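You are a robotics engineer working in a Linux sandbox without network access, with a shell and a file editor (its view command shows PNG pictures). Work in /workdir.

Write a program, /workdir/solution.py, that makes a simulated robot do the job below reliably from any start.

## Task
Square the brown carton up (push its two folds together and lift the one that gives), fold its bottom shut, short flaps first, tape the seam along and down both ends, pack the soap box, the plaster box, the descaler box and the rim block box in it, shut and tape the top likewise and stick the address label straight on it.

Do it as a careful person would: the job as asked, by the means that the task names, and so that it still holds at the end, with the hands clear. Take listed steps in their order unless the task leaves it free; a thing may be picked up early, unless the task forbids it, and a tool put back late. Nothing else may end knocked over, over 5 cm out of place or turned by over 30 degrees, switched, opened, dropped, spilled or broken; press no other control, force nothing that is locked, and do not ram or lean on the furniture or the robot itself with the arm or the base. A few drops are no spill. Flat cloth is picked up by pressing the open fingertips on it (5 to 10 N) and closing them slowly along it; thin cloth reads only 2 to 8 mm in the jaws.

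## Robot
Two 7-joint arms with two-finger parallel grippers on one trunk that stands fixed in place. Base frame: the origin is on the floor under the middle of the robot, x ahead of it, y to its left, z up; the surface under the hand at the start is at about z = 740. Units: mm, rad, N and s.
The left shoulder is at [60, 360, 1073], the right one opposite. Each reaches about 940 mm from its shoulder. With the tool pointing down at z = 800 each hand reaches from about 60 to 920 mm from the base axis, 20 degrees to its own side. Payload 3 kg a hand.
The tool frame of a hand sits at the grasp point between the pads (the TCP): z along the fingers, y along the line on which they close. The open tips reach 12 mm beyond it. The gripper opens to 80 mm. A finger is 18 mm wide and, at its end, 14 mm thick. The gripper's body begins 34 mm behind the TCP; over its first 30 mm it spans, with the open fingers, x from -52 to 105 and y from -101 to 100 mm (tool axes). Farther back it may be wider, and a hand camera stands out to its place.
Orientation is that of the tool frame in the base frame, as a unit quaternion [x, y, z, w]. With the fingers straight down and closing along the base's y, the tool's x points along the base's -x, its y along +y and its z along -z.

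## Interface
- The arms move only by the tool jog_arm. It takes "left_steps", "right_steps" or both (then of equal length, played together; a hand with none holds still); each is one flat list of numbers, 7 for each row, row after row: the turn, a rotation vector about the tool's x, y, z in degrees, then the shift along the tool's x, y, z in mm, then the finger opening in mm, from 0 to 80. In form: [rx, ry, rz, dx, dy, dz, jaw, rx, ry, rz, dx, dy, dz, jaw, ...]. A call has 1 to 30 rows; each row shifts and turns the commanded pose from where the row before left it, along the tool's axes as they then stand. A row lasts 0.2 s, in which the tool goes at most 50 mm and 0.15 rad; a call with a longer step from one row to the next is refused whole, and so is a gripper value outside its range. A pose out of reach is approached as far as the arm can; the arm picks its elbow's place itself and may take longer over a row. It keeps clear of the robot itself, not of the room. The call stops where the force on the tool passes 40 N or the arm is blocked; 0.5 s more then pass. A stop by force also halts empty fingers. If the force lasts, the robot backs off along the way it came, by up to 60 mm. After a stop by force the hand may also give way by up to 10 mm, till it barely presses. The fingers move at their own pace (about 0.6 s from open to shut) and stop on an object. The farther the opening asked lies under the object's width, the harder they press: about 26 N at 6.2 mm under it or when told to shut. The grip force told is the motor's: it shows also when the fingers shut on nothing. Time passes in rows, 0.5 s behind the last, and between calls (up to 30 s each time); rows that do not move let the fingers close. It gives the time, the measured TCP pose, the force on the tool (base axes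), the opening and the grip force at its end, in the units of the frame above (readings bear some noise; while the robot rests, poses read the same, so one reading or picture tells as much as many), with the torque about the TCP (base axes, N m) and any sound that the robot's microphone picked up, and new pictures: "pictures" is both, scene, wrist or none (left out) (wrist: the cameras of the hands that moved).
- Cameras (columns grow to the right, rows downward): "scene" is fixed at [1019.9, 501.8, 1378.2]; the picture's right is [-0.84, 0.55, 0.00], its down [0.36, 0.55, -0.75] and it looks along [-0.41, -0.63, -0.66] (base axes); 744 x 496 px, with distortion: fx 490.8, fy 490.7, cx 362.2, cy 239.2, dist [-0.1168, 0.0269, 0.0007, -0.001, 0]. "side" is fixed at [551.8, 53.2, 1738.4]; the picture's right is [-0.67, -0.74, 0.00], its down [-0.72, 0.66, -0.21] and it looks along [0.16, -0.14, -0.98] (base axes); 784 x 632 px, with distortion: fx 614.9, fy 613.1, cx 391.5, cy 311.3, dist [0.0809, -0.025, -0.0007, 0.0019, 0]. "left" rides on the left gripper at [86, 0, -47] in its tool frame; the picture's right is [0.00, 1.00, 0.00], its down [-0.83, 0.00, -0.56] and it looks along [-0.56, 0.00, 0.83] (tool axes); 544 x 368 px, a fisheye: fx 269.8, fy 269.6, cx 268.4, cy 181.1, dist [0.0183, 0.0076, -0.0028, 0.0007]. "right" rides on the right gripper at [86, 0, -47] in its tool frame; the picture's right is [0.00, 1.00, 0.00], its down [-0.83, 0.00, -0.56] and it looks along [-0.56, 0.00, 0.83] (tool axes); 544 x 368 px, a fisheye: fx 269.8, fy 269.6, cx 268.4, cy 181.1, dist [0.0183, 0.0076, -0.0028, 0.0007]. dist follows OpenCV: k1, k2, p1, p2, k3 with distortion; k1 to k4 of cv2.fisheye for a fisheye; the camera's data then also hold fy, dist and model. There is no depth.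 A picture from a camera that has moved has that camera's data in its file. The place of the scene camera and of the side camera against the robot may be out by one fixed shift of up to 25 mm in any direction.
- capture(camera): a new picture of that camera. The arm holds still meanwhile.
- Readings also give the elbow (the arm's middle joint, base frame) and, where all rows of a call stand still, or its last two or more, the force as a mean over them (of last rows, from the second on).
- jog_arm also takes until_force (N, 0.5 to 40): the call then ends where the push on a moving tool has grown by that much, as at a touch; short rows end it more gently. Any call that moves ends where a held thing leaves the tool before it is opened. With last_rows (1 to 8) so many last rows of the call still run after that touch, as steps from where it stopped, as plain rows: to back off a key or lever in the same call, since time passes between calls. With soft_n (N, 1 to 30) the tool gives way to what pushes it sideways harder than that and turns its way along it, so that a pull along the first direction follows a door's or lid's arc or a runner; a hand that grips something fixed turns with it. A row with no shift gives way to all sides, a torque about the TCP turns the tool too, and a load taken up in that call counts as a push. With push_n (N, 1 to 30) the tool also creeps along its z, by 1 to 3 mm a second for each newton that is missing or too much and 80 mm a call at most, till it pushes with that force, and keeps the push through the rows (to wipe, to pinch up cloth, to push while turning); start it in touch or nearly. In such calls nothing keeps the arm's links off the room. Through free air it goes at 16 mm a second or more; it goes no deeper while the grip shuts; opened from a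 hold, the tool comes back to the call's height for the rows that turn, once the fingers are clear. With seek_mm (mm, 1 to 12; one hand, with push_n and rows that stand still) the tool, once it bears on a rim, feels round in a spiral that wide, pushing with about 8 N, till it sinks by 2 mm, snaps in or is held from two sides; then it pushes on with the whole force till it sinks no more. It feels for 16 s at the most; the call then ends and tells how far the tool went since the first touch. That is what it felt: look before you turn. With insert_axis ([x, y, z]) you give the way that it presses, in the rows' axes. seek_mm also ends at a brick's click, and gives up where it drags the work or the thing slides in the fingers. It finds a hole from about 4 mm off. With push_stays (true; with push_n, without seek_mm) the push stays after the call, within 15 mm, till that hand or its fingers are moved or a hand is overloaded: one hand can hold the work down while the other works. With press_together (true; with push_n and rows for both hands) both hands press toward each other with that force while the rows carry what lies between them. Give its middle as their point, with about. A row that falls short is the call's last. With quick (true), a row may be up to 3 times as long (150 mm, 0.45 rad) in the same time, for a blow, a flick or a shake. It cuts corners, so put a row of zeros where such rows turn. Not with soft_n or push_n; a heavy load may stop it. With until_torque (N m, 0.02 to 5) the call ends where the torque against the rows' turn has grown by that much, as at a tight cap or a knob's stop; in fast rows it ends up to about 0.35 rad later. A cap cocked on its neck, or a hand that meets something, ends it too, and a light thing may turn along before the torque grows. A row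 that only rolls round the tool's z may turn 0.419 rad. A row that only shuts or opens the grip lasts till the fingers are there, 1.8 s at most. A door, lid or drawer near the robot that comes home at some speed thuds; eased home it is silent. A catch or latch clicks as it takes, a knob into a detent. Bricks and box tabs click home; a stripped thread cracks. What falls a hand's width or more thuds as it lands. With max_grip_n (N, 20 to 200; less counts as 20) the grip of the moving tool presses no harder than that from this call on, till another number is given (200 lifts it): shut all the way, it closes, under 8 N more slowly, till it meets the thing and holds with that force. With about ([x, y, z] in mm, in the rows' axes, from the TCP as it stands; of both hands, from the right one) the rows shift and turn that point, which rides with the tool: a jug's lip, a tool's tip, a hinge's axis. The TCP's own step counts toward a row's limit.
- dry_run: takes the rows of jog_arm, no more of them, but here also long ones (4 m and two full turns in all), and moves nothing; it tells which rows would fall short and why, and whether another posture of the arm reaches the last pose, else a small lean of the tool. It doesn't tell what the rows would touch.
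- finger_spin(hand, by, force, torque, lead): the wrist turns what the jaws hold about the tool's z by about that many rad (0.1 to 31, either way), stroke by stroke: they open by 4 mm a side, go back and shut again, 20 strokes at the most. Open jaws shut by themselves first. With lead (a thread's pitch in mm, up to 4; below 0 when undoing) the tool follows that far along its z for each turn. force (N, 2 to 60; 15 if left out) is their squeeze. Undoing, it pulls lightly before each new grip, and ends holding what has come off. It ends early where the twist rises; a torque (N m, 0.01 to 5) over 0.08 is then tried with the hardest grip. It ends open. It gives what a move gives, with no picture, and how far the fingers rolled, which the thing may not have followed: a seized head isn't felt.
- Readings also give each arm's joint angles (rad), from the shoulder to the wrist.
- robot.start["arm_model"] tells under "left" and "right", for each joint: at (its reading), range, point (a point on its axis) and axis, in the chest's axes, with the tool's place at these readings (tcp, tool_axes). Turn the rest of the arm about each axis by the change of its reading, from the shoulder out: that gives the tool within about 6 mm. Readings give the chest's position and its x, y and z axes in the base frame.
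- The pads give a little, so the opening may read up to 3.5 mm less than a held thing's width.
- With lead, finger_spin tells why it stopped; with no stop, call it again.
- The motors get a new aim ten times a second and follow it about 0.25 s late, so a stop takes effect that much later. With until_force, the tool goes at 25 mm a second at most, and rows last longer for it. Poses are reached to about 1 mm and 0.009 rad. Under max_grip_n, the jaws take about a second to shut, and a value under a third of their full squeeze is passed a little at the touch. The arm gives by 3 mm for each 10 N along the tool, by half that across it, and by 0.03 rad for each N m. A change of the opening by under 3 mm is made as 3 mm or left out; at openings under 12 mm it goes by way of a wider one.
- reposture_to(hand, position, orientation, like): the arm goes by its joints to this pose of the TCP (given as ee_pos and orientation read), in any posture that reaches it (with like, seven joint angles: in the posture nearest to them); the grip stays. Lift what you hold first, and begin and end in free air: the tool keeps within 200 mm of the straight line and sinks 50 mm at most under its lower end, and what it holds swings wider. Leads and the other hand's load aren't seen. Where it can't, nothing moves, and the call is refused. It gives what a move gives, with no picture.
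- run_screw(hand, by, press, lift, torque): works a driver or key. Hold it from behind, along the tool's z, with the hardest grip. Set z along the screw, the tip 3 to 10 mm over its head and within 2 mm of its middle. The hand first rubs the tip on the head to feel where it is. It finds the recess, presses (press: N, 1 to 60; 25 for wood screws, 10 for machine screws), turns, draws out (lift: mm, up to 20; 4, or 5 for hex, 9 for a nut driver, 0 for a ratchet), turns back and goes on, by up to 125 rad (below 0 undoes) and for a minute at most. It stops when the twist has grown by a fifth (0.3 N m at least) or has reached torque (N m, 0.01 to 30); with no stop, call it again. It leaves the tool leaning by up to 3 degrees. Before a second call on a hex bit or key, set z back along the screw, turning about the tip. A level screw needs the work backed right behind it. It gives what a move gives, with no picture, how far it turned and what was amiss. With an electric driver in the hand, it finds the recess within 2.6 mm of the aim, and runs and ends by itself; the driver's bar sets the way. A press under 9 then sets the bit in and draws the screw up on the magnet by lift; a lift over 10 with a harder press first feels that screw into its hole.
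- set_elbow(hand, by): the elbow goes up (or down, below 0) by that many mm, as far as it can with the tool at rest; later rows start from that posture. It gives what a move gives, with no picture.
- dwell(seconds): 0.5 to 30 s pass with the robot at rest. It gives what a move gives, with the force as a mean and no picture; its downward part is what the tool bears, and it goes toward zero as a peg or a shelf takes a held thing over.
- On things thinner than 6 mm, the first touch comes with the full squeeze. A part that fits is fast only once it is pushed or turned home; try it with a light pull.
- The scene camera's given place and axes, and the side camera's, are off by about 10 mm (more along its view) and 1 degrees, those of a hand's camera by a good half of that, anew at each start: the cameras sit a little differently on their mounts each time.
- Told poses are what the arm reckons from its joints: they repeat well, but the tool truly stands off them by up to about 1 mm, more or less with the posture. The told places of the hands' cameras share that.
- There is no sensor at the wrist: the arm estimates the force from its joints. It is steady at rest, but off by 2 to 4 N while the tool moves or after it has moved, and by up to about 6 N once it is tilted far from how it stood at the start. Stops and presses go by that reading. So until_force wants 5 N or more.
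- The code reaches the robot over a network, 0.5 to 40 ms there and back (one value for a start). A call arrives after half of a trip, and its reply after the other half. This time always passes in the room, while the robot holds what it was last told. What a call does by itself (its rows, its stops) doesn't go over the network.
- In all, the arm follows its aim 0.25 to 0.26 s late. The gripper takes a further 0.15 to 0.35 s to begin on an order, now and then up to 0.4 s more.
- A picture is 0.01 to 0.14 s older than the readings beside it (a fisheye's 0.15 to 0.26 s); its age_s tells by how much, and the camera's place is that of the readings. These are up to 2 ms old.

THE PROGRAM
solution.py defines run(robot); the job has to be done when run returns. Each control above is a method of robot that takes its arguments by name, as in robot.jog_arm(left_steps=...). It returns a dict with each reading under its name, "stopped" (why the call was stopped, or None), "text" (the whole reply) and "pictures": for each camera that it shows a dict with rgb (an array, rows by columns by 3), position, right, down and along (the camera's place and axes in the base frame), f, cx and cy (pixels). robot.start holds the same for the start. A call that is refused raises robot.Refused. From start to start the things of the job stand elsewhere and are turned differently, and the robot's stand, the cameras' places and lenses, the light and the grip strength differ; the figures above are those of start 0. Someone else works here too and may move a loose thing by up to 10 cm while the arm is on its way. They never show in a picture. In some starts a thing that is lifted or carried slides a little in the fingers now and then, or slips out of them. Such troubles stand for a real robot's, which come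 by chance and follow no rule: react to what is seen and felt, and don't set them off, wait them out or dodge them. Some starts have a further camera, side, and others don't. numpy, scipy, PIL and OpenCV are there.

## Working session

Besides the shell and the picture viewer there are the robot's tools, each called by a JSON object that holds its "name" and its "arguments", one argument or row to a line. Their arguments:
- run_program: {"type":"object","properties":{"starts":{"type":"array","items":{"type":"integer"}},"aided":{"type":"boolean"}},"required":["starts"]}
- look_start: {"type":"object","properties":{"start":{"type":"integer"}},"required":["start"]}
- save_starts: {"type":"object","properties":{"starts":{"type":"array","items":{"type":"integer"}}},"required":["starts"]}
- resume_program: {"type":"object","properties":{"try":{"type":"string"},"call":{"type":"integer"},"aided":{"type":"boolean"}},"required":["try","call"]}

Start 0 reads:
clock: 0.0
left_ee_pos: [535.8, 157.2, 1022.1]
left_orientation: [0.0, 1.0, 0.0, 0.0]
left_ft_force: [0.0, 0.0, 0.0]
left_torque: [0.0, 0.0, 0.0]
left_gripper_width: 80.0
left_finger_force: 0.1
left_joint angles: [0.307, -0.035, 0.096, 2.243, 0.003, 0.934, 0.4]
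left_elbow: [126.0, 331.0, 1391.9]
right_ee_pos: [626.8, -259.9, 1038.1]
right_orientation: [0.0, 1.0, 0.0, 0.0]
right_ft_force: [0.0, 0.0, 0.0]
right_torque: [0.0, 0.0, 0.0]
right_gripper_width: 80.0
right_finger_force: 0.1
right_joint angles: [0.091, 0.113, 0.087, 2.014, -0.012, 1.014, 0.183]
right_elbow: [176.0, -341.9, 1378.1]
chest position: [0.1, -0.2, 1073.0]
chest axes: [[1.0, 0.0, 0.0], [0.0, 1.0, 0.0], [0.0, 0.0, 1.0]]
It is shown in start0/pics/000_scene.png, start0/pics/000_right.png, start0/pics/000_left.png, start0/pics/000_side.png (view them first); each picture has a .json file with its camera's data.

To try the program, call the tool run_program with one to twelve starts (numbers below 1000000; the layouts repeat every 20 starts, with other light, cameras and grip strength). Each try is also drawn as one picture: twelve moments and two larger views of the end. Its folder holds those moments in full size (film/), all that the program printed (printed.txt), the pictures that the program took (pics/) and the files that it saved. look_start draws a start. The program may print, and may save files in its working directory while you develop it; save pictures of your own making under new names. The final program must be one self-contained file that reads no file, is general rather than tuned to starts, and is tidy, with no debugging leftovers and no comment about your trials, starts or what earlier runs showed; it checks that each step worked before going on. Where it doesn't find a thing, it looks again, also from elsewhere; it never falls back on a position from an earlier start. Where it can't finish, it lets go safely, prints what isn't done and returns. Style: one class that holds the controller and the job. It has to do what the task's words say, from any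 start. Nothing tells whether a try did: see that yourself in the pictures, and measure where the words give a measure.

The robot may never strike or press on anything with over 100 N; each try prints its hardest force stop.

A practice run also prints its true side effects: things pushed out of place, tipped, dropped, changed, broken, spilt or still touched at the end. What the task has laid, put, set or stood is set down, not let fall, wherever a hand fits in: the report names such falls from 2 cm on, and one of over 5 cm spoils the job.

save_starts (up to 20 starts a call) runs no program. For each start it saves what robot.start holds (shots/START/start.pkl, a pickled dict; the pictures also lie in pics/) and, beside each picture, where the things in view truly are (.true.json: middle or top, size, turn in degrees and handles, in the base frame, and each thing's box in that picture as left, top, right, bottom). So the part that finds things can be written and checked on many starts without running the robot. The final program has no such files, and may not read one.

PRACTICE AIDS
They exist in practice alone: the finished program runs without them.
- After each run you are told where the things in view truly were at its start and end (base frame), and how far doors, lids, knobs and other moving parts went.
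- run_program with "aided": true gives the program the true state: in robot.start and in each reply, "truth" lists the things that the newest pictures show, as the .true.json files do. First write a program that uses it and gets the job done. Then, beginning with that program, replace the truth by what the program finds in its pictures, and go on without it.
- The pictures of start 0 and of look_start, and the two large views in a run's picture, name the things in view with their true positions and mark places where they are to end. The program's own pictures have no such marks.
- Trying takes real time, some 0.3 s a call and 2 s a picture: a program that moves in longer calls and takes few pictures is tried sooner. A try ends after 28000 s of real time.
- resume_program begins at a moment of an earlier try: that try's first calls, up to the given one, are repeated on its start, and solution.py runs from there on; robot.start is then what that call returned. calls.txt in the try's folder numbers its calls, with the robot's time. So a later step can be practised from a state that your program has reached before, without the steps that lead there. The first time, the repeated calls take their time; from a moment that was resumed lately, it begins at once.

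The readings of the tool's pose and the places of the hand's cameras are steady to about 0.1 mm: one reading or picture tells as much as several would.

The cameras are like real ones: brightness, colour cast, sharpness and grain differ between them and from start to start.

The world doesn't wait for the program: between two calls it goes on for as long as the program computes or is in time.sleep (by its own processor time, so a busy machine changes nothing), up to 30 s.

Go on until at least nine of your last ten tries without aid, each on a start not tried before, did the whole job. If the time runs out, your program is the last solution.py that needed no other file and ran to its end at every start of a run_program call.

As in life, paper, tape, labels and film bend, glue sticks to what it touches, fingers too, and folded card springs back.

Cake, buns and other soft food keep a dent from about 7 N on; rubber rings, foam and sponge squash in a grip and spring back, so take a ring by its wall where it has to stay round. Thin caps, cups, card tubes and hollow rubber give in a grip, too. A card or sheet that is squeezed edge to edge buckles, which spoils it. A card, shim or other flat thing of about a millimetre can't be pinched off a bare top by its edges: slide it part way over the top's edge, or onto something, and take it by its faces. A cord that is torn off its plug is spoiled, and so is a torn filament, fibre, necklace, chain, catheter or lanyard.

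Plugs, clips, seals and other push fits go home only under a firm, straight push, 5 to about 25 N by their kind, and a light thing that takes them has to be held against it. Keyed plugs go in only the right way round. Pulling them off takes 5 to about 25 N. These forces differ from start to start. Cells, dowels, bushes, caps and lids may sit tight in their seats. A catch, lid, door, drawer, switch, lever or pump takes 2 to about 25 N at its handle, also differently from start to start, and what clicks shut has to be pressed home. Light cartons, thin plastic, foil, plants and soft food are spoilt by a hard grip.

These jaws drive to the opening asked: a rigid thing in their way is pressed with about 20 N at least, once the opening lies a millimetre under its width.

```bash
cd /workdir; ls -laR . | head -60; cat start0/pics/*.json; nproc; free -g; python3 -V; pip list 2>/dev/null
```

```text
.:
total 16
drwxr-xr-x  4 agent agent 4096 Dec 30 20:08 .
drwxr-xr-x 22 root  root  4096 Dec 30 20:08 ..
drwxr-xr-x  2 agent agent 4096 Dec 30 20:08 pics
drwxr-xr-x  3 agent agent 4096 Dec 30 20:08 start0

./pics:
total 8
drwxr-xr-x 2 agent agent 4096 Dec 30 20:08 .
drwxr-xr-x 4 agent agent 4096 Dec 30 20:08 ..

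./start0:
total 12
drwxr-xr-x 3 agent agent 4096 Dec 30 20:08 .
drwxr-xr-x 4 agent agent 4096 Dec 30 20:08 ..
drwxr-xr-x 2 agent agent 4096 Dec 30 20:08 pics

./start0/pics:
total 1796
drwxr-xr-x 2 agent agent   4096 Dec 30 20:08 .
drwxr-xr-x 3 agent agent   4096 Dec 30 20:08 ..
-rw-r--r-- 1 agent agent    269 Jan  1  1970 000_left.json
-rw-r--r-- 1 agent agent 307646 Jan  1  1970 000_left.png
-rw-r--r-- 1 agent agent    267 Jan  1  1970 000_right.json
-rw-r--r-- 1 agent agent 296079 Jan  1  1970 000_right.png
-rw-r--r-- 1 agent agent    272 Jan  1  1970 000_scene.json
-rw-r--r-- 1 agent agent 509496 Jan  1  1970 000_scene.png
-rw-r--r-- 1 agent agent    273 Jan  1  1970 000_side.json
-rw-r--r-- 1 agent agent 691056 Jan  1  1970 000_side.png
{"position": [449.2, 157.4, 1070.6], "right": [0.0003, 1.0, 0.0016], "down": [0.8264, -0.0011, 0.5631], "along": [0.5631, 0.0012, -0.8264], "f": 269.8, "cx": 268.4, "cy": 181.1, "fy": 269.6, "dist": [0.0183, 0.0076, -0.0028, 0.0007], "model": "fisheye", "age_s": 0.222}{"position": [541.4, -259.7, 1086.5], "right": [-0.0001, 1.0, 0.002], "down": [0.8257, -0.001, 0.564], "along": [0.564, 0.0016, -0.8257], "f": 269.8, "cx": 268.4, "cy": 181.1, "fy": 269.6, "dist": [0.0183, 0.0076, -0.0028, 0.0007], "model": "fisheye", "age_s": 0.203}{"position": [1019.9, 501.8, 1378.2], "right": [-0.836, 0.5487, 0.0], "down": [0.3636, 0.5539, -0.749], "along": [-0.411, -0.6262, -0.6625], "f": 490.8, "cx": 362.2, "cy": 239.2, "fy": 490.7, "dist": [-0.1168, 0.0269, 0.0007, -0.001, 0], "model": "radial", "age_s": 0.084}{"position": [551.8, 53.2, 1738.4], "right": [-0.6727, -0.7399, 0.0], "down": [-0.7229, 0.6573, -0.2131], "along": [0.1577, -0.1434, -0.977], "f": 614.9, "cx": 391.5, "cy": 311.3, "fy": 613.1, "dist": [0.0809, -0.025, -0.0007, 0.0019, 0], "model":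 "radial", "age_s": 0.081}2
               total        used        free      shared  buff/cache   available
Mem:               3           0           3           0           0           3
Swap:              0           0           0
Python 3.13.15
```

View /workdir/start0/pics/000_scene.png

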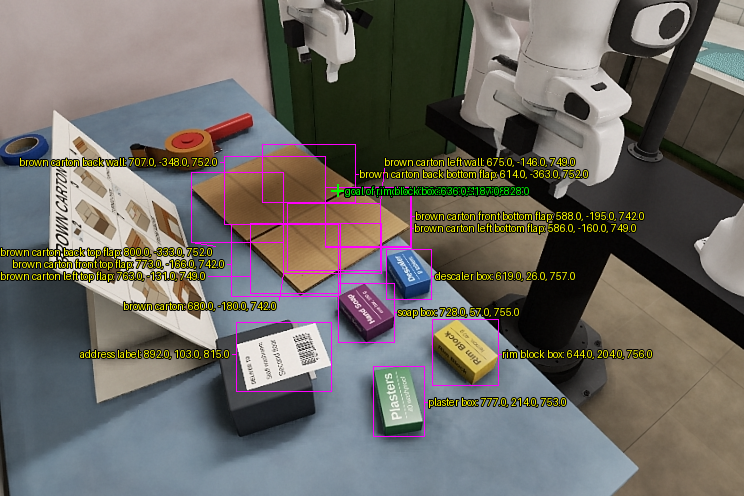

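View /workdir/start0/pics/000_side.png

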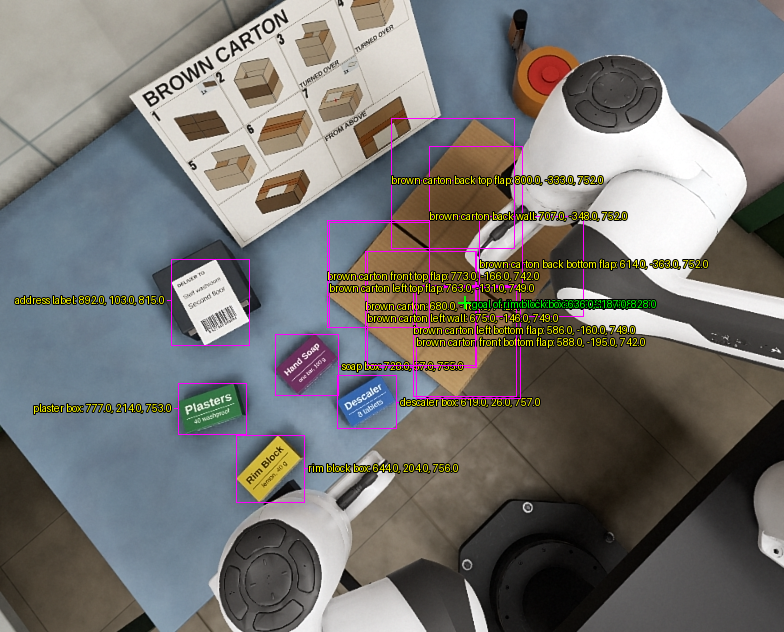

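View /workdir/start0/pics/000_left.png

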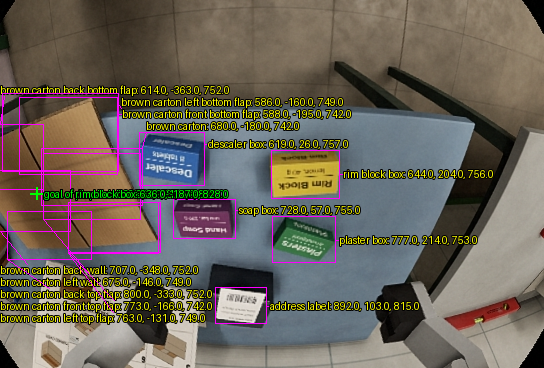

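View /workdir/start0/pics/000_right.png

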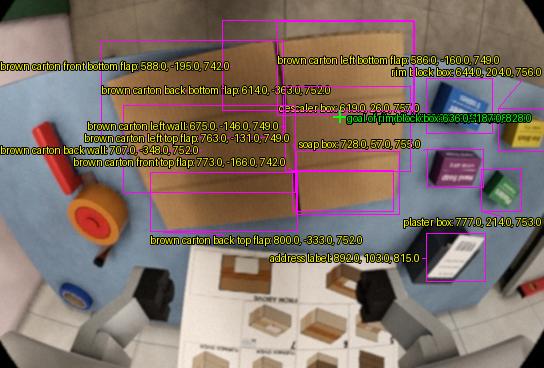

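{"name": "save_starts", "arguments": {
  "starts": [0,1,2,3,4,5,6,7,8,9,10,11,12,13,14,15,16,17,18,19]
}}

```text
shots/0: start.pkl, pics/000_scene.true.json, pics/000_right.true.json, pics/000_left.true.json, pics/000_side.true.json
shots/1: start.pkl, pics/000_scene.true.json, pics/000_right.true.json, pics/000_left.true.json, pics/000_side.true.json
shots/2: start.pkl, pics/000_scene.true.json, pics/000_right.true.json, pics/000_left.true.json, pics/000_side.true.json
shots/3: start.pkl, pics/000_scene.true.json, pics/000_right.true.json, pics/000_left.true.json, pics/000_side.true.json
shots/4: start.pkl, pics/000_scene.true.json, pics/000_right.true.json, pics/000_left.true.json, pics/000_side.true.json
shots/5: start.pkl, pics/000_scene.true.json, pics/000_right.true.json, pics/000_left.true.json, pics/000_side.true.json
shots/6: start.pkl, pics/000_scene.true.json, pics/000_right.true.json, pics/000_left.true.json, pics/000_side.true.json
shots/7: start.pkl, pics/000_scene.true.json, pics/000_right.true.json, pics/000_left.true.json, pics/000_side.true.json
shots/8: start.pkl, pics/000_scene.true.json, pics/000_right.true.json, pics/000_left.true.json, pics/000_side.true.json
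shots/9: start.pkl, pics/000_scene.true.json, pics/000_right.true.json, pics/000_left.true.json, pics/000_side.true.json
shots/10: start.pkl, pics/000_scene.true.json, pics/000_right.true.json, pics/000_left.true.json, pics/000_side.true.json
shots/11: start.pkl, pics/000_scene.true.json, pics/000_right.true.json, pics/000_left.true.json, pics/000_side.true.json
shots/12: start.pkl, pics/000_scene.true.json, pics/000_right.true.json, pics/000_left.true.json, pics/000_side.true.json
shots/13: start.pkl, pics/000_scene.true.json, pics/000_right.true.json, pics/000_left.true.json, pics/000_side.true.json
shots/14: start.pkl, pics/000_scene.true.json, pics/000_right.true.json, pics/000_left.true.json, pics/000_side.true.json
shots/15: start.pkl, pics/000_scene.true.json, pics/000_right.true.json, pics/000_left.true.json, pics/000_side.true.json
shots/16: start.pkl, pics/000_scene.true.json, pics/000_right.true.json, pics/000_left.true.json, pics/000_side.true.json
shots/17: start.pkl, pics/000_scene.true.json, pics/000_right.true.json, pics/000_left.true.json, pics/000_side.true.json
shots/18: start.pkl, pics/000_scene.true.json, pics/000_right.true.json, pics/000_left.true.json, pics/000_side.true.json
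shots/19: start.pkl, pics/000_scene.true.json, pics/000_right.true.json, pics/000_left.true.json, pics/000_side.true.json
```

```bash
cd /workdir; ls -la shots/0 shots/0/pics; cat shots/0/pics/000_scene.true.json; echo; python3 -c "
import pickle
s=pickle.load(open('shots/0/start.pkl','rb'))
for k,v in s.items():
    if k=='pictures':
        for c,p in v.items(): print(c,{a:(b if a!='rgb' else b.shape) for a,b in p.items()})
    else: print(k,':',v)
"; python3 -c "
import numpy, scipy, cv2, PIL; print(numpy.__version__, scipy.__version__, cv2.__version__, PIL.__version__)
try:
    import matplotlib; print('mpl')
except Exception as e: print(e)
try:
    import mujoco; print('mujoco')
except Exception as e: print(e)
"
```

```text
shots/0:
total 3724
drwxr-xr-x  3 agent agent    4096 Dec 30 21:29 .
drwxr-xr-x 22 agent agent    4096 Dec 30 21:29 ..
drwxr-xr-x  2 agent agent    4096 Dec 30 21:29 pics
-rw-r--r--  1 agent agent 3800158 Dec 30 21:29 start.pkl

shots/0/pics:
total 1776
drwxr-xr-x 2 agent agent   4096 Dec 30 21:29 .
drwxr-xr-x 3 agent agent   4096 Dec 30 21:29 ..
-rw-r--r-- 1 agent agent    269 Jan  1  1970 000_left.json
-rw-r--r-- 1 agent agent 293810 Jan  1  1970 000_left.png
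-rw-r--r-- 1 agent agent   3133 Jan  1  1970 000_left.true.json
-rw-r--r-- 1 agent agent    267 Jan  1  1970 000_right.json
-rw-r--r-- 1 agent agent 281543 Jan  1  1970 000_right.png
-rw-r--r-- 1 agent agent   3113 Jan  1  1970 000_right.true.json
-rw-r--r-- 1 agent agent    272 Jan  1  1970 000_scene.json
-rw-r--r-- 1 agent agent 506320 Jan  1  1970 000_scene.png
-rw-r--r-- 1 agent agent   3147 Jan  1  1970 000_scene.true.json
-rw-r--r-- 1 agent agent    273 Jan  1  1970 000_side.json
-rw-r--r-- 1 agent agent 690455 Jan  1  1970 000_side.png
-rw-r--r-- 1 agent agent   3147 Jan  1  1970 000_side.true.json
{"time_s": 0.0, "things": [{"name": "brown carton", "centre": [680.0, -180.0, 742.0], "size": [240.0, 101.0, 4.0], "yaw": -81.0, "tilt": 0, "foot_top_z": [740.0, 743.0], "box": [283, 223, 381, 273]}, {"name": "soap box", "centre": [728.0, 57.0, 755.0], "size": [85.0, 54.0, 30.0], "yaw": -89.0, "tilt": 0, "foot_top_z": [740.0, 770.0], "box": [338, 283, 394, 342]}, {"name": "brown carton inside", "top": [636.0, -187.0, 828.0], "size": [228.0, 158.0], "yaw": -81.0}, {"name": "plaster box", "centre": [777.0, 214.0, 753.0], "size": [90.0, 52.0, 26.0], "yaw": -114.0, "tilt": 0, "foot_top_z": [740.0, 766.0], "box": [373, 366, 424, 436]}, {"name": "descaler box", "centre": [619.0, 26.0, 757.0], "size": [80.0, 48.0, 34.0], "yaw": -101.0, "tilt": 0, "foot_top_z": [740.0, 774.0], "box": [386, 249, 431, 299]}, {"name": "rim block box", "centre": [644.0, 204.0, 756.0], "size": [88.0, 50.0, 32.0], "yaw": -86.0, "tilt": 0, "foot_top_z": [740.0, 772.0], "box": [432, 319, 498, 385]}, {"name": "address label", "centre": [892.0, 103.0, 815.0], "size": [76.0, 114.0, 0.0], "yaw": -102.0, "tilt": 0, "foot_top_z": [814.0, 816.0], "box": [236, 322, 331, 391]}, {"name": "brown carton back bottom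 flap", "centre": [614.0, -363.0, 752.0], "handles": [[586.0, -407.0, 752.0]], "moves": "turns", "axis": [0.16, -0.99, 0.0], "pivot": [657.0, -356.0, 752.0], "now": 0.0, "shut_open": [90.0, 0.0], "box": [262, 144, 355, 202]}, {"name": "brown carton front bottom flap", "centre": [588.0, -195.0, 742.0], "handles": [[547.0, -162.0, 742.0]], "moves": "turns", "axis": [-0.16, 0.99, 0.0], "pivot": [630.0, -188.0, 742.0], "now": 0.0, "shut_open": [90.0, 0.0], "box": [325, 187, 411, 247]}, {"name": "brown carton left bottom flap", "centre": [586.0, -160.0, 749.0], "handles": [[556.0, -192.0, 750.0]], "moves": "turns", "axis": [0.16, -0.99, 0.03], "pivot": [628.0, -153.0, 749.0], "now": 0.0, "shut_open": [90.0, 0.0], "box": [325, 187, 410, 246]}, {"name": "brown carton back wall", "centre": [707.0, -348.0, 752.0], "moves": "turns", "axis": [-0.99, -0.16, 0.0], "pivot": [726.0, -467.0, 750.0], "now": 178.0, "shut_open": [90.0, 0.0], "box": [224, 156, 325, 224]}, {"name": "brown carton left wall", "centre": [675.0, -146.0, 749.0], "moves": "turns", "axis": [-0.99, -0.16, 0.0], "pivot": [688.0, -230.0, 750.0], "now": 2.0, "shut_open": [90.0, 0.0], "box": [287, 203, 380, 270]}, {"name": "brown carton back top flap", "centre": [800.0, -333.0, 752.0], "handles": [[834.0, -328.0, 752.0]], "moves": "turns", "axis": [-0.16, 0.99, 0.0], "pivot": [757.0, -340.0, 752.0], "now": 0.0, "shut_open": [90.0, 0.0], "box": [191, 172, 283, 242]}, {"name": "brown carton front top flap", "centre": [773.0, -166.0, 742.0], "handles": [[807.0, -160.0, 742.0]], "moves": "turns", "axis": [0.16, -0.99, 0.0], "pivot": [730.0, -172.0, 742.0], "now": 0.0, "shut_open": [90.0, 0.0], "box": [231, 224, 338, 296]}, {"name": "brown carton left top flap", "centre": [763.0, -131.0, 749.0], "handles": [[798.0, -126.0, 749.0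]], "moves": "turns", "axis": [-0.16, 0.99, -0.03], "pivot": [721.0, -138.0, 749.0], "now": 0.0, "shut_open": [90.0, 0.0], "box": [250, 223, 340, 293]}]}
stopped : None
text : clock: 0.0
left_ee_pos: [535.8, 157.2, 1022.1]
left_orientation: [0.0, 1.0, 0.0, 0.0]
left_ft_force: [0.0, 0.0, 0.0]
left_torque: [0.0, 0.0, 0.0]
left_gripper_width: 80.0
left_finger_force: 0.1
left_joint angles: [0.307, -0.035, 0.096, 2.243, 0.003, 0.934, 0.4]
left_elbow: [126.0, 331.0, 1391.9]
right_ee_pos: [626.8, -259.9, 1038.1]
right_orientation: [0.0, 1.0, 0.0, 0.0]
right_ft_force: [0.0, 0.0, 0.0]
right_torque: [0.0, 0.0, 0.0]
right_gripper_width: 80.0
right_finger_force: 0.1
right_joint angles: [0.091, 0.113, 0.087, 2.014, -0.012, 1.014, 0.183]
right_elbow: [176.0, -341.9, 1378.1]
chest position: [0.1, -0.2, 1073.0]
chest axes: [[1.0, 0.0, 0.0], [0.0, 1.0, 0.0], [0.0, 0.0, 1.0]]
clock : 0.0
left_ee_pos : [535.8, 157.2, 1022.1]
left_orientation : [0.0, 1.0, 0.0, 0.0]
left_ft_force : [0.0, 0.0, 0.0]
left_torque : [0.0, 0.0, 0.0]
left_gripper_width : 80.0
left_finger_force : 0.1
left_joint angles : [0.307, -0.035, 0.096, 2.243, 0.003, 0.934, 0.4]
left_elbow : [126.0, 331.0, 1391.9]
right_ee_pos : [626.8, -259.9, 1038.1]
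right_orientation : [0.0, 1.0, 0.0, 0.0]
right_ft_force : [0.0, 0.0, 0.0]
right_torque : [0.0, 0.0, 0.0]
right_gripper_width : 80.0
right_finger_force : 0.1
right_joint angles : [0.091, 0.113, 0.087, 2.014, -0.012, 1.014, 0.183]
right_elbow : [176.0, -341.9, 1378.1]
chest position : [0.1, -0.2, 1073.0]
chest axes : [[1.0, 0.0, 0.0], [0.0, 1.0, 0.0], [0.0, 0.0, 1.0]]
scene {'position': array([1019.9,  501.8, 1378.2]), 'right': array([-0.836 ,  0.5487,  0.    ]), 'down': array([ 0.3636,  0.5539, -0.749 ]), 'along': array([-0.411 , -0.6262, -0.6625]), 'f': 490.8, 'cx': 362.2, 'cy': 239.2, 'fy': 490.7, 'dist': array([-0.1168,  0.0269,  0.0007, -0.001 ,  0.    ]), 'model': 'radial', 'age_s': 0.084, 'rgb': (496, 744, 3)}
right {'position': array([ 541.4, -259.7, 1086.5]), 'right': array([-1.e-04,  1.e+00,  2.e-03]), 'down': array([ 0.8257, -0.001 ,  0.564 ]), 'along': array([ 0.564 ,  0.0016, -0.8257]), 'f': 269.8, 'cx': 268.4, 'cy': 181.1, 'fy': 269.6, 'dist': array([ 0.0183,  0.0076, -0.0028,  0.0007]), 'model': 'fisheye', 'age_s': 0.203, 'rgb': (368, 544, 3)}
left {'position': array([ 449.2,  157.4, 1070.6]), 'right': array([3.0e-04, 1.0e+00, 1.6e-03]), 'down': array([ 0.8264, -0.0011,  0.5631]), 'along': array([ 0.5631,  0.0012, -0.8264]), 'f': 269.8, 'cx': 268.4, 'cy': 181.1, 'fy': 269.6, 'dist': array([ 0.0183,  0.0076, -0.0028,  0.0007]), 'model': 'fisheye', 'age_s': 0.222, 'rgb': (368, 544, 3)}
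side {'position': array([ 551.8,   53.2, 1738.4]), 'right': array([-0.6727, -0.7399,  0.    ]), 'down': array([-0.7229,  0.6573, -0.2131]), 'along': array([ 0.1577, -0.1434, -0.977 ]), 'f': 614.9, 'cx': 391.5, 'cy': 311.3, 'fy': 613.1, 'dist': array([ 0.0809, -0.025 , -0.0007,  0.0019,  0.    ]), 'model': 'radial', 'age_s': 0.081, 'rgb': (632, 784, 3)}
arm_model : {'left': {'at': [0.307, -0.03438, 0.09564, 2.2431, 0.00384, 0.93323, 0.4002], 'range': [[-2.86234, 2.86234], [-1.72788, 1.72788], [-2.86234, 2.86234], [0.10472, 3.03687], [-2.86234, 2.86234], [-0.57596, 3.12414], [-3.64774, 2.07694]], 'point': [[60.0, 360.0, 0.0], [60.0, 360.0, 0.0], [49.7, 363.3, 315.8], [125.5, 331.0, 318.6], [454.7, 191.4, 156.1], [454.7, 191.4, 156.1], [535.7, 157.1, 49.1]], 'axis': [[0.0, 0.0, -1.0], [0.3022, 0.9533, 0.0], [0.0327, -0.0104, -0.9994], [0.3918, 0.92, 0.0033], [-0.7397, 0.3129, 0.5957], [0.3897, 0.921, 0.0001], [0.0005, -0.0004, 1.0]], 'slides': [False, False, False, False, False, False, False], 'tcp': [535.7, 157.1, -50.9], 'tool_axes': [[-1.0, 0.0, 0.0005], [0.0, 1.0, 0.0004], [-0.0005, 0.0004, -1.0]]}, 'right': {'at': [0.09041, 0.11362, 0.08692, 2.01359, -0.01134, 1.01439, 0.18256], 'range': [[-2.86234, 2.86234], [-1.72788, 1.72788], [-2.86234, 2.86234], [0.10472, 3.03687], [-2.86234, 2.86234], [-0.57596, 3.12414], [-3.64774, 2.07694]], 'point': [[60.0, -360.0, 0.0], [60.0, -360.0, 0.0], [95.7, -356.8, 314.0], [176.3, -342.3, 304.7], [540.1, -275.9, 172.1], [540.1, -275.9, 172.1], [626.6, -259.9, 65.1]], 'axis': [[0.0, 0.0, 1.0], [-0.0903, 0.9959, 0.0], [0.1129, 0.0102, 0.9936], [-0.1759, 0.9844, 0.0098], [0.8353, 0.1545, -0.5277], [-0.1818, 0.9833, 0.0002], [0.0005, 0.0003, -1.0]], 'slides': [False, False, False, False, False, False, False], 'tcp': [626.7, -259.9, -34.9],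 'tool_axes': [[-1.0, -0.0002, -0.0005], [-0.0002, 1.0, 0.0003], [0.0005, 0.0003, -1.0]]}}
2.3.5 1.16.1 4.12.0 12.3.0
No module named 'matplotlib'
mujoco
```

```bash
cd /workdir; mkdir -p v; cat > mont.py <<'E'
import sys
from PIL import Image, ImageDraw
def mont(files,out,cols=3,w=None,labels=None):
    ims=[Image.open(f).convert('RGB') if isinstance(f,str) else f for f in files]
    if w: ims=[i.resize((w,int(i.height*w/i.width)),Image.LANCZOS) for i in ims]
    W=max(i.width for i in ims);H=max(i.height for i in ims)
    rows=(len(ims)+cols-1)//cols
    M=Image.new('RGB',(W*cols,H*rows))
    d=ImageDraw.Draw(M)
    for k,i in enumerate(ims):
        M.paste(i,((k%cols)*W,(k//cols)*H))
        t=labels[k] if labels else (files[k].split('/')[-1] if isinstance(files[k],str) else '')
        d.rectangle([(k%cols)*W,(k//cols)*H,(k%cols)*W+7*len(t)+4,(k//cols)*H+13],fill=(0,0,0))
        d.text(((k%cols)*W+2,(k//cols)*H+1),t,fill=(255,255,0))
    M.save(out)
if __name__=='__main__':
    mont(sys.argv[4:],sys.argv[1],int(sys.argv[2]),int(sys.argv[3]) or None)
E
python3 -c "
from mont import mont
for a in (0,):
    mont([f'shots/{i}/pics/000_scene.png' for i in range(0,9)],'v/m0.png',3,620,[str(i) for i in range(0,9)])
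    mont([f'shots/{i}/pics/000_scene.png' for i in range(9,20)],'v/m1.png',3,620,[str(i) for i in range(9,20)])
from PIL import Image
im=Image.open('shots/0/pics/000_side.png').crop((120,0,450,250)).rotate(-33,Image.BICUBIC,expand=True)
im.resize((im.width*4,im.height*4),Image.LANCZOS).save('v/card.png')
"
python3 - <<'E'
import json
for i in range(20):
    T={}
    for c in ('scene','side','left','right'):
        try:
            for t in json.load(open(f'/workdir/shots/{i}/pics/000_{c}.true.json'))['things']: T[t['name']]=t
        except Exception as e: pass
    print(i,[ (n.replace(' box',''),T[n].get('centre',T[n].get('top')),T[n]['size'],T[n]['yaw']) for n in ('brown carton','brown carton inside','address label') if n in T], len(T))
E
```

```text
0 [('brown carton', [680.0, -180.0, 742.0], [240.0, 101.0, 4.0], -81.0), ('brown carton inside', [636.0, -187.0, 828.0], [228.0, 158.0], -81.0), ('address label', [892.0, 103.0, 815.0], [76.0, 114.0, 0.0], -102.0)] 15
1 [('brown carton', [718.0, -209.0, 742.0], [240.0, 101.0, 4.0], -72.0), ('brown carton inside', [675.0, -223.0, 828.0], [228.0, 158.0], -72.0), ('address label', [916.0, 106.0, 815.0], [76.0, 114.0, 0.0], -103.0)] 15
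2 [('brown carton', [685.0, -168.0, 742.0], [240.0, 101.0, 4.0], -74.0), ('brown carton inside', [642.0, -181.0, 828.0], [228.0, 158.0], -74.0), ('address label', [855.0, 139.0, 815.0], [76.0, 114.0, 0.0], -94.0)] 15
3 [('brown carton', [738.0, -201.0, 742.0], [240.0, 101.0, 4.0], -91.0), ('brown carton inside', [693.0, -201.0, 828.0], [228.0, 158.0], -91.0), ('address label', [895.0, 99.0, 815.0], [76.0, 114.0, 0.0], -88.0)] 15
4 [('brown carton', [705.0, -167.0, 742.0], [240.0, 101.0, 4.0], -78.0), ('brown carton inside', [661.0, -176.0, 828.0], [228.0, 158.0], -78.0), ('address label', [895.0, 44.0, 815.0], [76.0, 114.0, 0.0], -108.0)] 16
5 [('brown carton inside', [708.0, -152.0, 828.0], [228.0, 158.0], -107.0), ('address label', [883.0, 73.0, 815.0], [76.0, 114.0, 0.0], -61.0)] 16
6 [('brown carton', [759.0, -212.0, 742.0], [240.0, 101.0, 4.0], -95.0), ('brown carton inside', [715.0, -208.0, 828.0], [228.0, 158.0], -95.0), ('address label', [897.0, 140.0, 815.0], [76.0, 114.0, 0.0], -66.0)] 16
7 [('brown carton', [737.0, -208.0, 742.0], [240.0, 101.0, 4.0], -106.0), ('brown carton inside', [694.0, -196.0, 828.0], [228.0, 158.0], -106.0), ('address label', [912.0, 109.0, 815.0], [76.0, 114.0, 0.0], -54.0)] 16
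8 [('brown carton', [760.0, -165.0, 742.0], [240.0, 101.0, 4.0], -90.0), ('brown carton inside', [715.0, -165.0, 828.0], [228.0, 158.0], -90.0), ('address label', [895.0, 70.0, 815.0], [76.0, 114.0, 0.0], -90.0)] 16
9 [('brown carton', [760.0, -165.0, 742.0], [240.0, 101.0, 4.0], -90.0), ('brown carton inside', [715.0, -165.0, 828.0], [228.0, 158.0], -90.0), ('address label', [895.0, 70.0, 815.0], [76.0, 114.0, 0.0], -90.0)] 16
10 [('brown carton', [760.0, -165.0, 742.0], [240.0, 101.0, 4.0], -90.0), ('brown carton inside', [715.0, -165.0, 828.0], [228.0, 158.0], -90.0), ('address label', [895.0, 70.0, 815.0], [76.0, 114.0, 0.0], -90.0)] 16
11 [('brown carton', [760.0, -165.0, 742.0], [240.0, 101.0, 4.0], -90.0), ('brown carton inside', [715.0, -165.0, 828.0], [228.0, 158.0], -90.0), ('address label', [895.0, 70.0, 815.0], [76.0, 114.0, 0.0], -90.0)] 16
12 [('brown carton', [760.0, -165.0, 742.0], [240.0, 101.0, 4.0], -90.0), ('brown carton inside', [715.0, -165.0, 828.0], [228.0, 158.0], -90.0), ('address label', [895.0, 70.0, 815.0], [76.0, 114.0, 0.0], -90.0)] 16
13 [('brown carton', [760.0, -165.0, 742.0], [240.0, 101.0, 4.0], -90.0), ('brown carton inside', [715.0, -165.0, 828.0], [228.0, 158.0], -90.0), ('address label', [895.0, 70.0, 815.0], [76.0, 114.0, 0.0], -90.0)] 15
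14 [('brown carton', [760.0, -165.0, 742.0], [240.0, 101.0, 4.0], -90.0), ('brown carton inside', [715.0, -165.0, 828.0], [228.0, 158.0], -90.0), ('address label', [895.0, 70.0, 815.0], [76.0, 114.0, 0.0], -90.0)] 12
15 [('brown carton', [760.0, -165.0, 742.0], [240.0, 101.0, 4.0], -90.0), ('brown carton inside', [715.0, -165.0, 828.0], [228.0, 158.0], -90.0), ('address label', [895.0, 70.0, 815.0], [76.0, 114.0, 0.0], -90.0)] 16
16 [('brown carton', [760.0, -165.0, 742.0], [240.0, 101.0, 4.0], -90.0), ('brown carton inside', [715.0, -165.0, 828.0], [228.0, 158.0], -90.0), ('address label', [895.0, 70.0, 815.0], [76.0, 114.0, 0.0], -90.0)] 16
17 [('brown carton', [760.0, -165.0, 742.0], [240.0, 101.0, 4.0], -90.0), ('brown carton inside', [715.0, -165.0, 828.0], [228.0, 158.0], -90.0), ('address label', [895.0, 70.0, 815.0], [76.0, 114.0, 0.0], -90.0)] 16
18 [('brown carton', [760.0, -165.0, 742.0], [240.0, 101.0, 4.0], -90.0), ('brown carton inside', [715.0, -165.0, 828.0], [228.0, 158.0], -90.0), ('address label', [895.0, 70.0, 815.0], [76.0, 114.0, 0.0], -90.0)] 16
19 [('brown carton', [760.0, -165.0, 742.0], [240.0, 101.0, 4.0], -90.0), ('brown carton inside', [715.0, -165.0, 828.0], [228.0, 158.0], -90.0), ('address label', [895.0, 70.0, 815.0], [76.0, 114.0, 0.0], -90.0)] 16
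```

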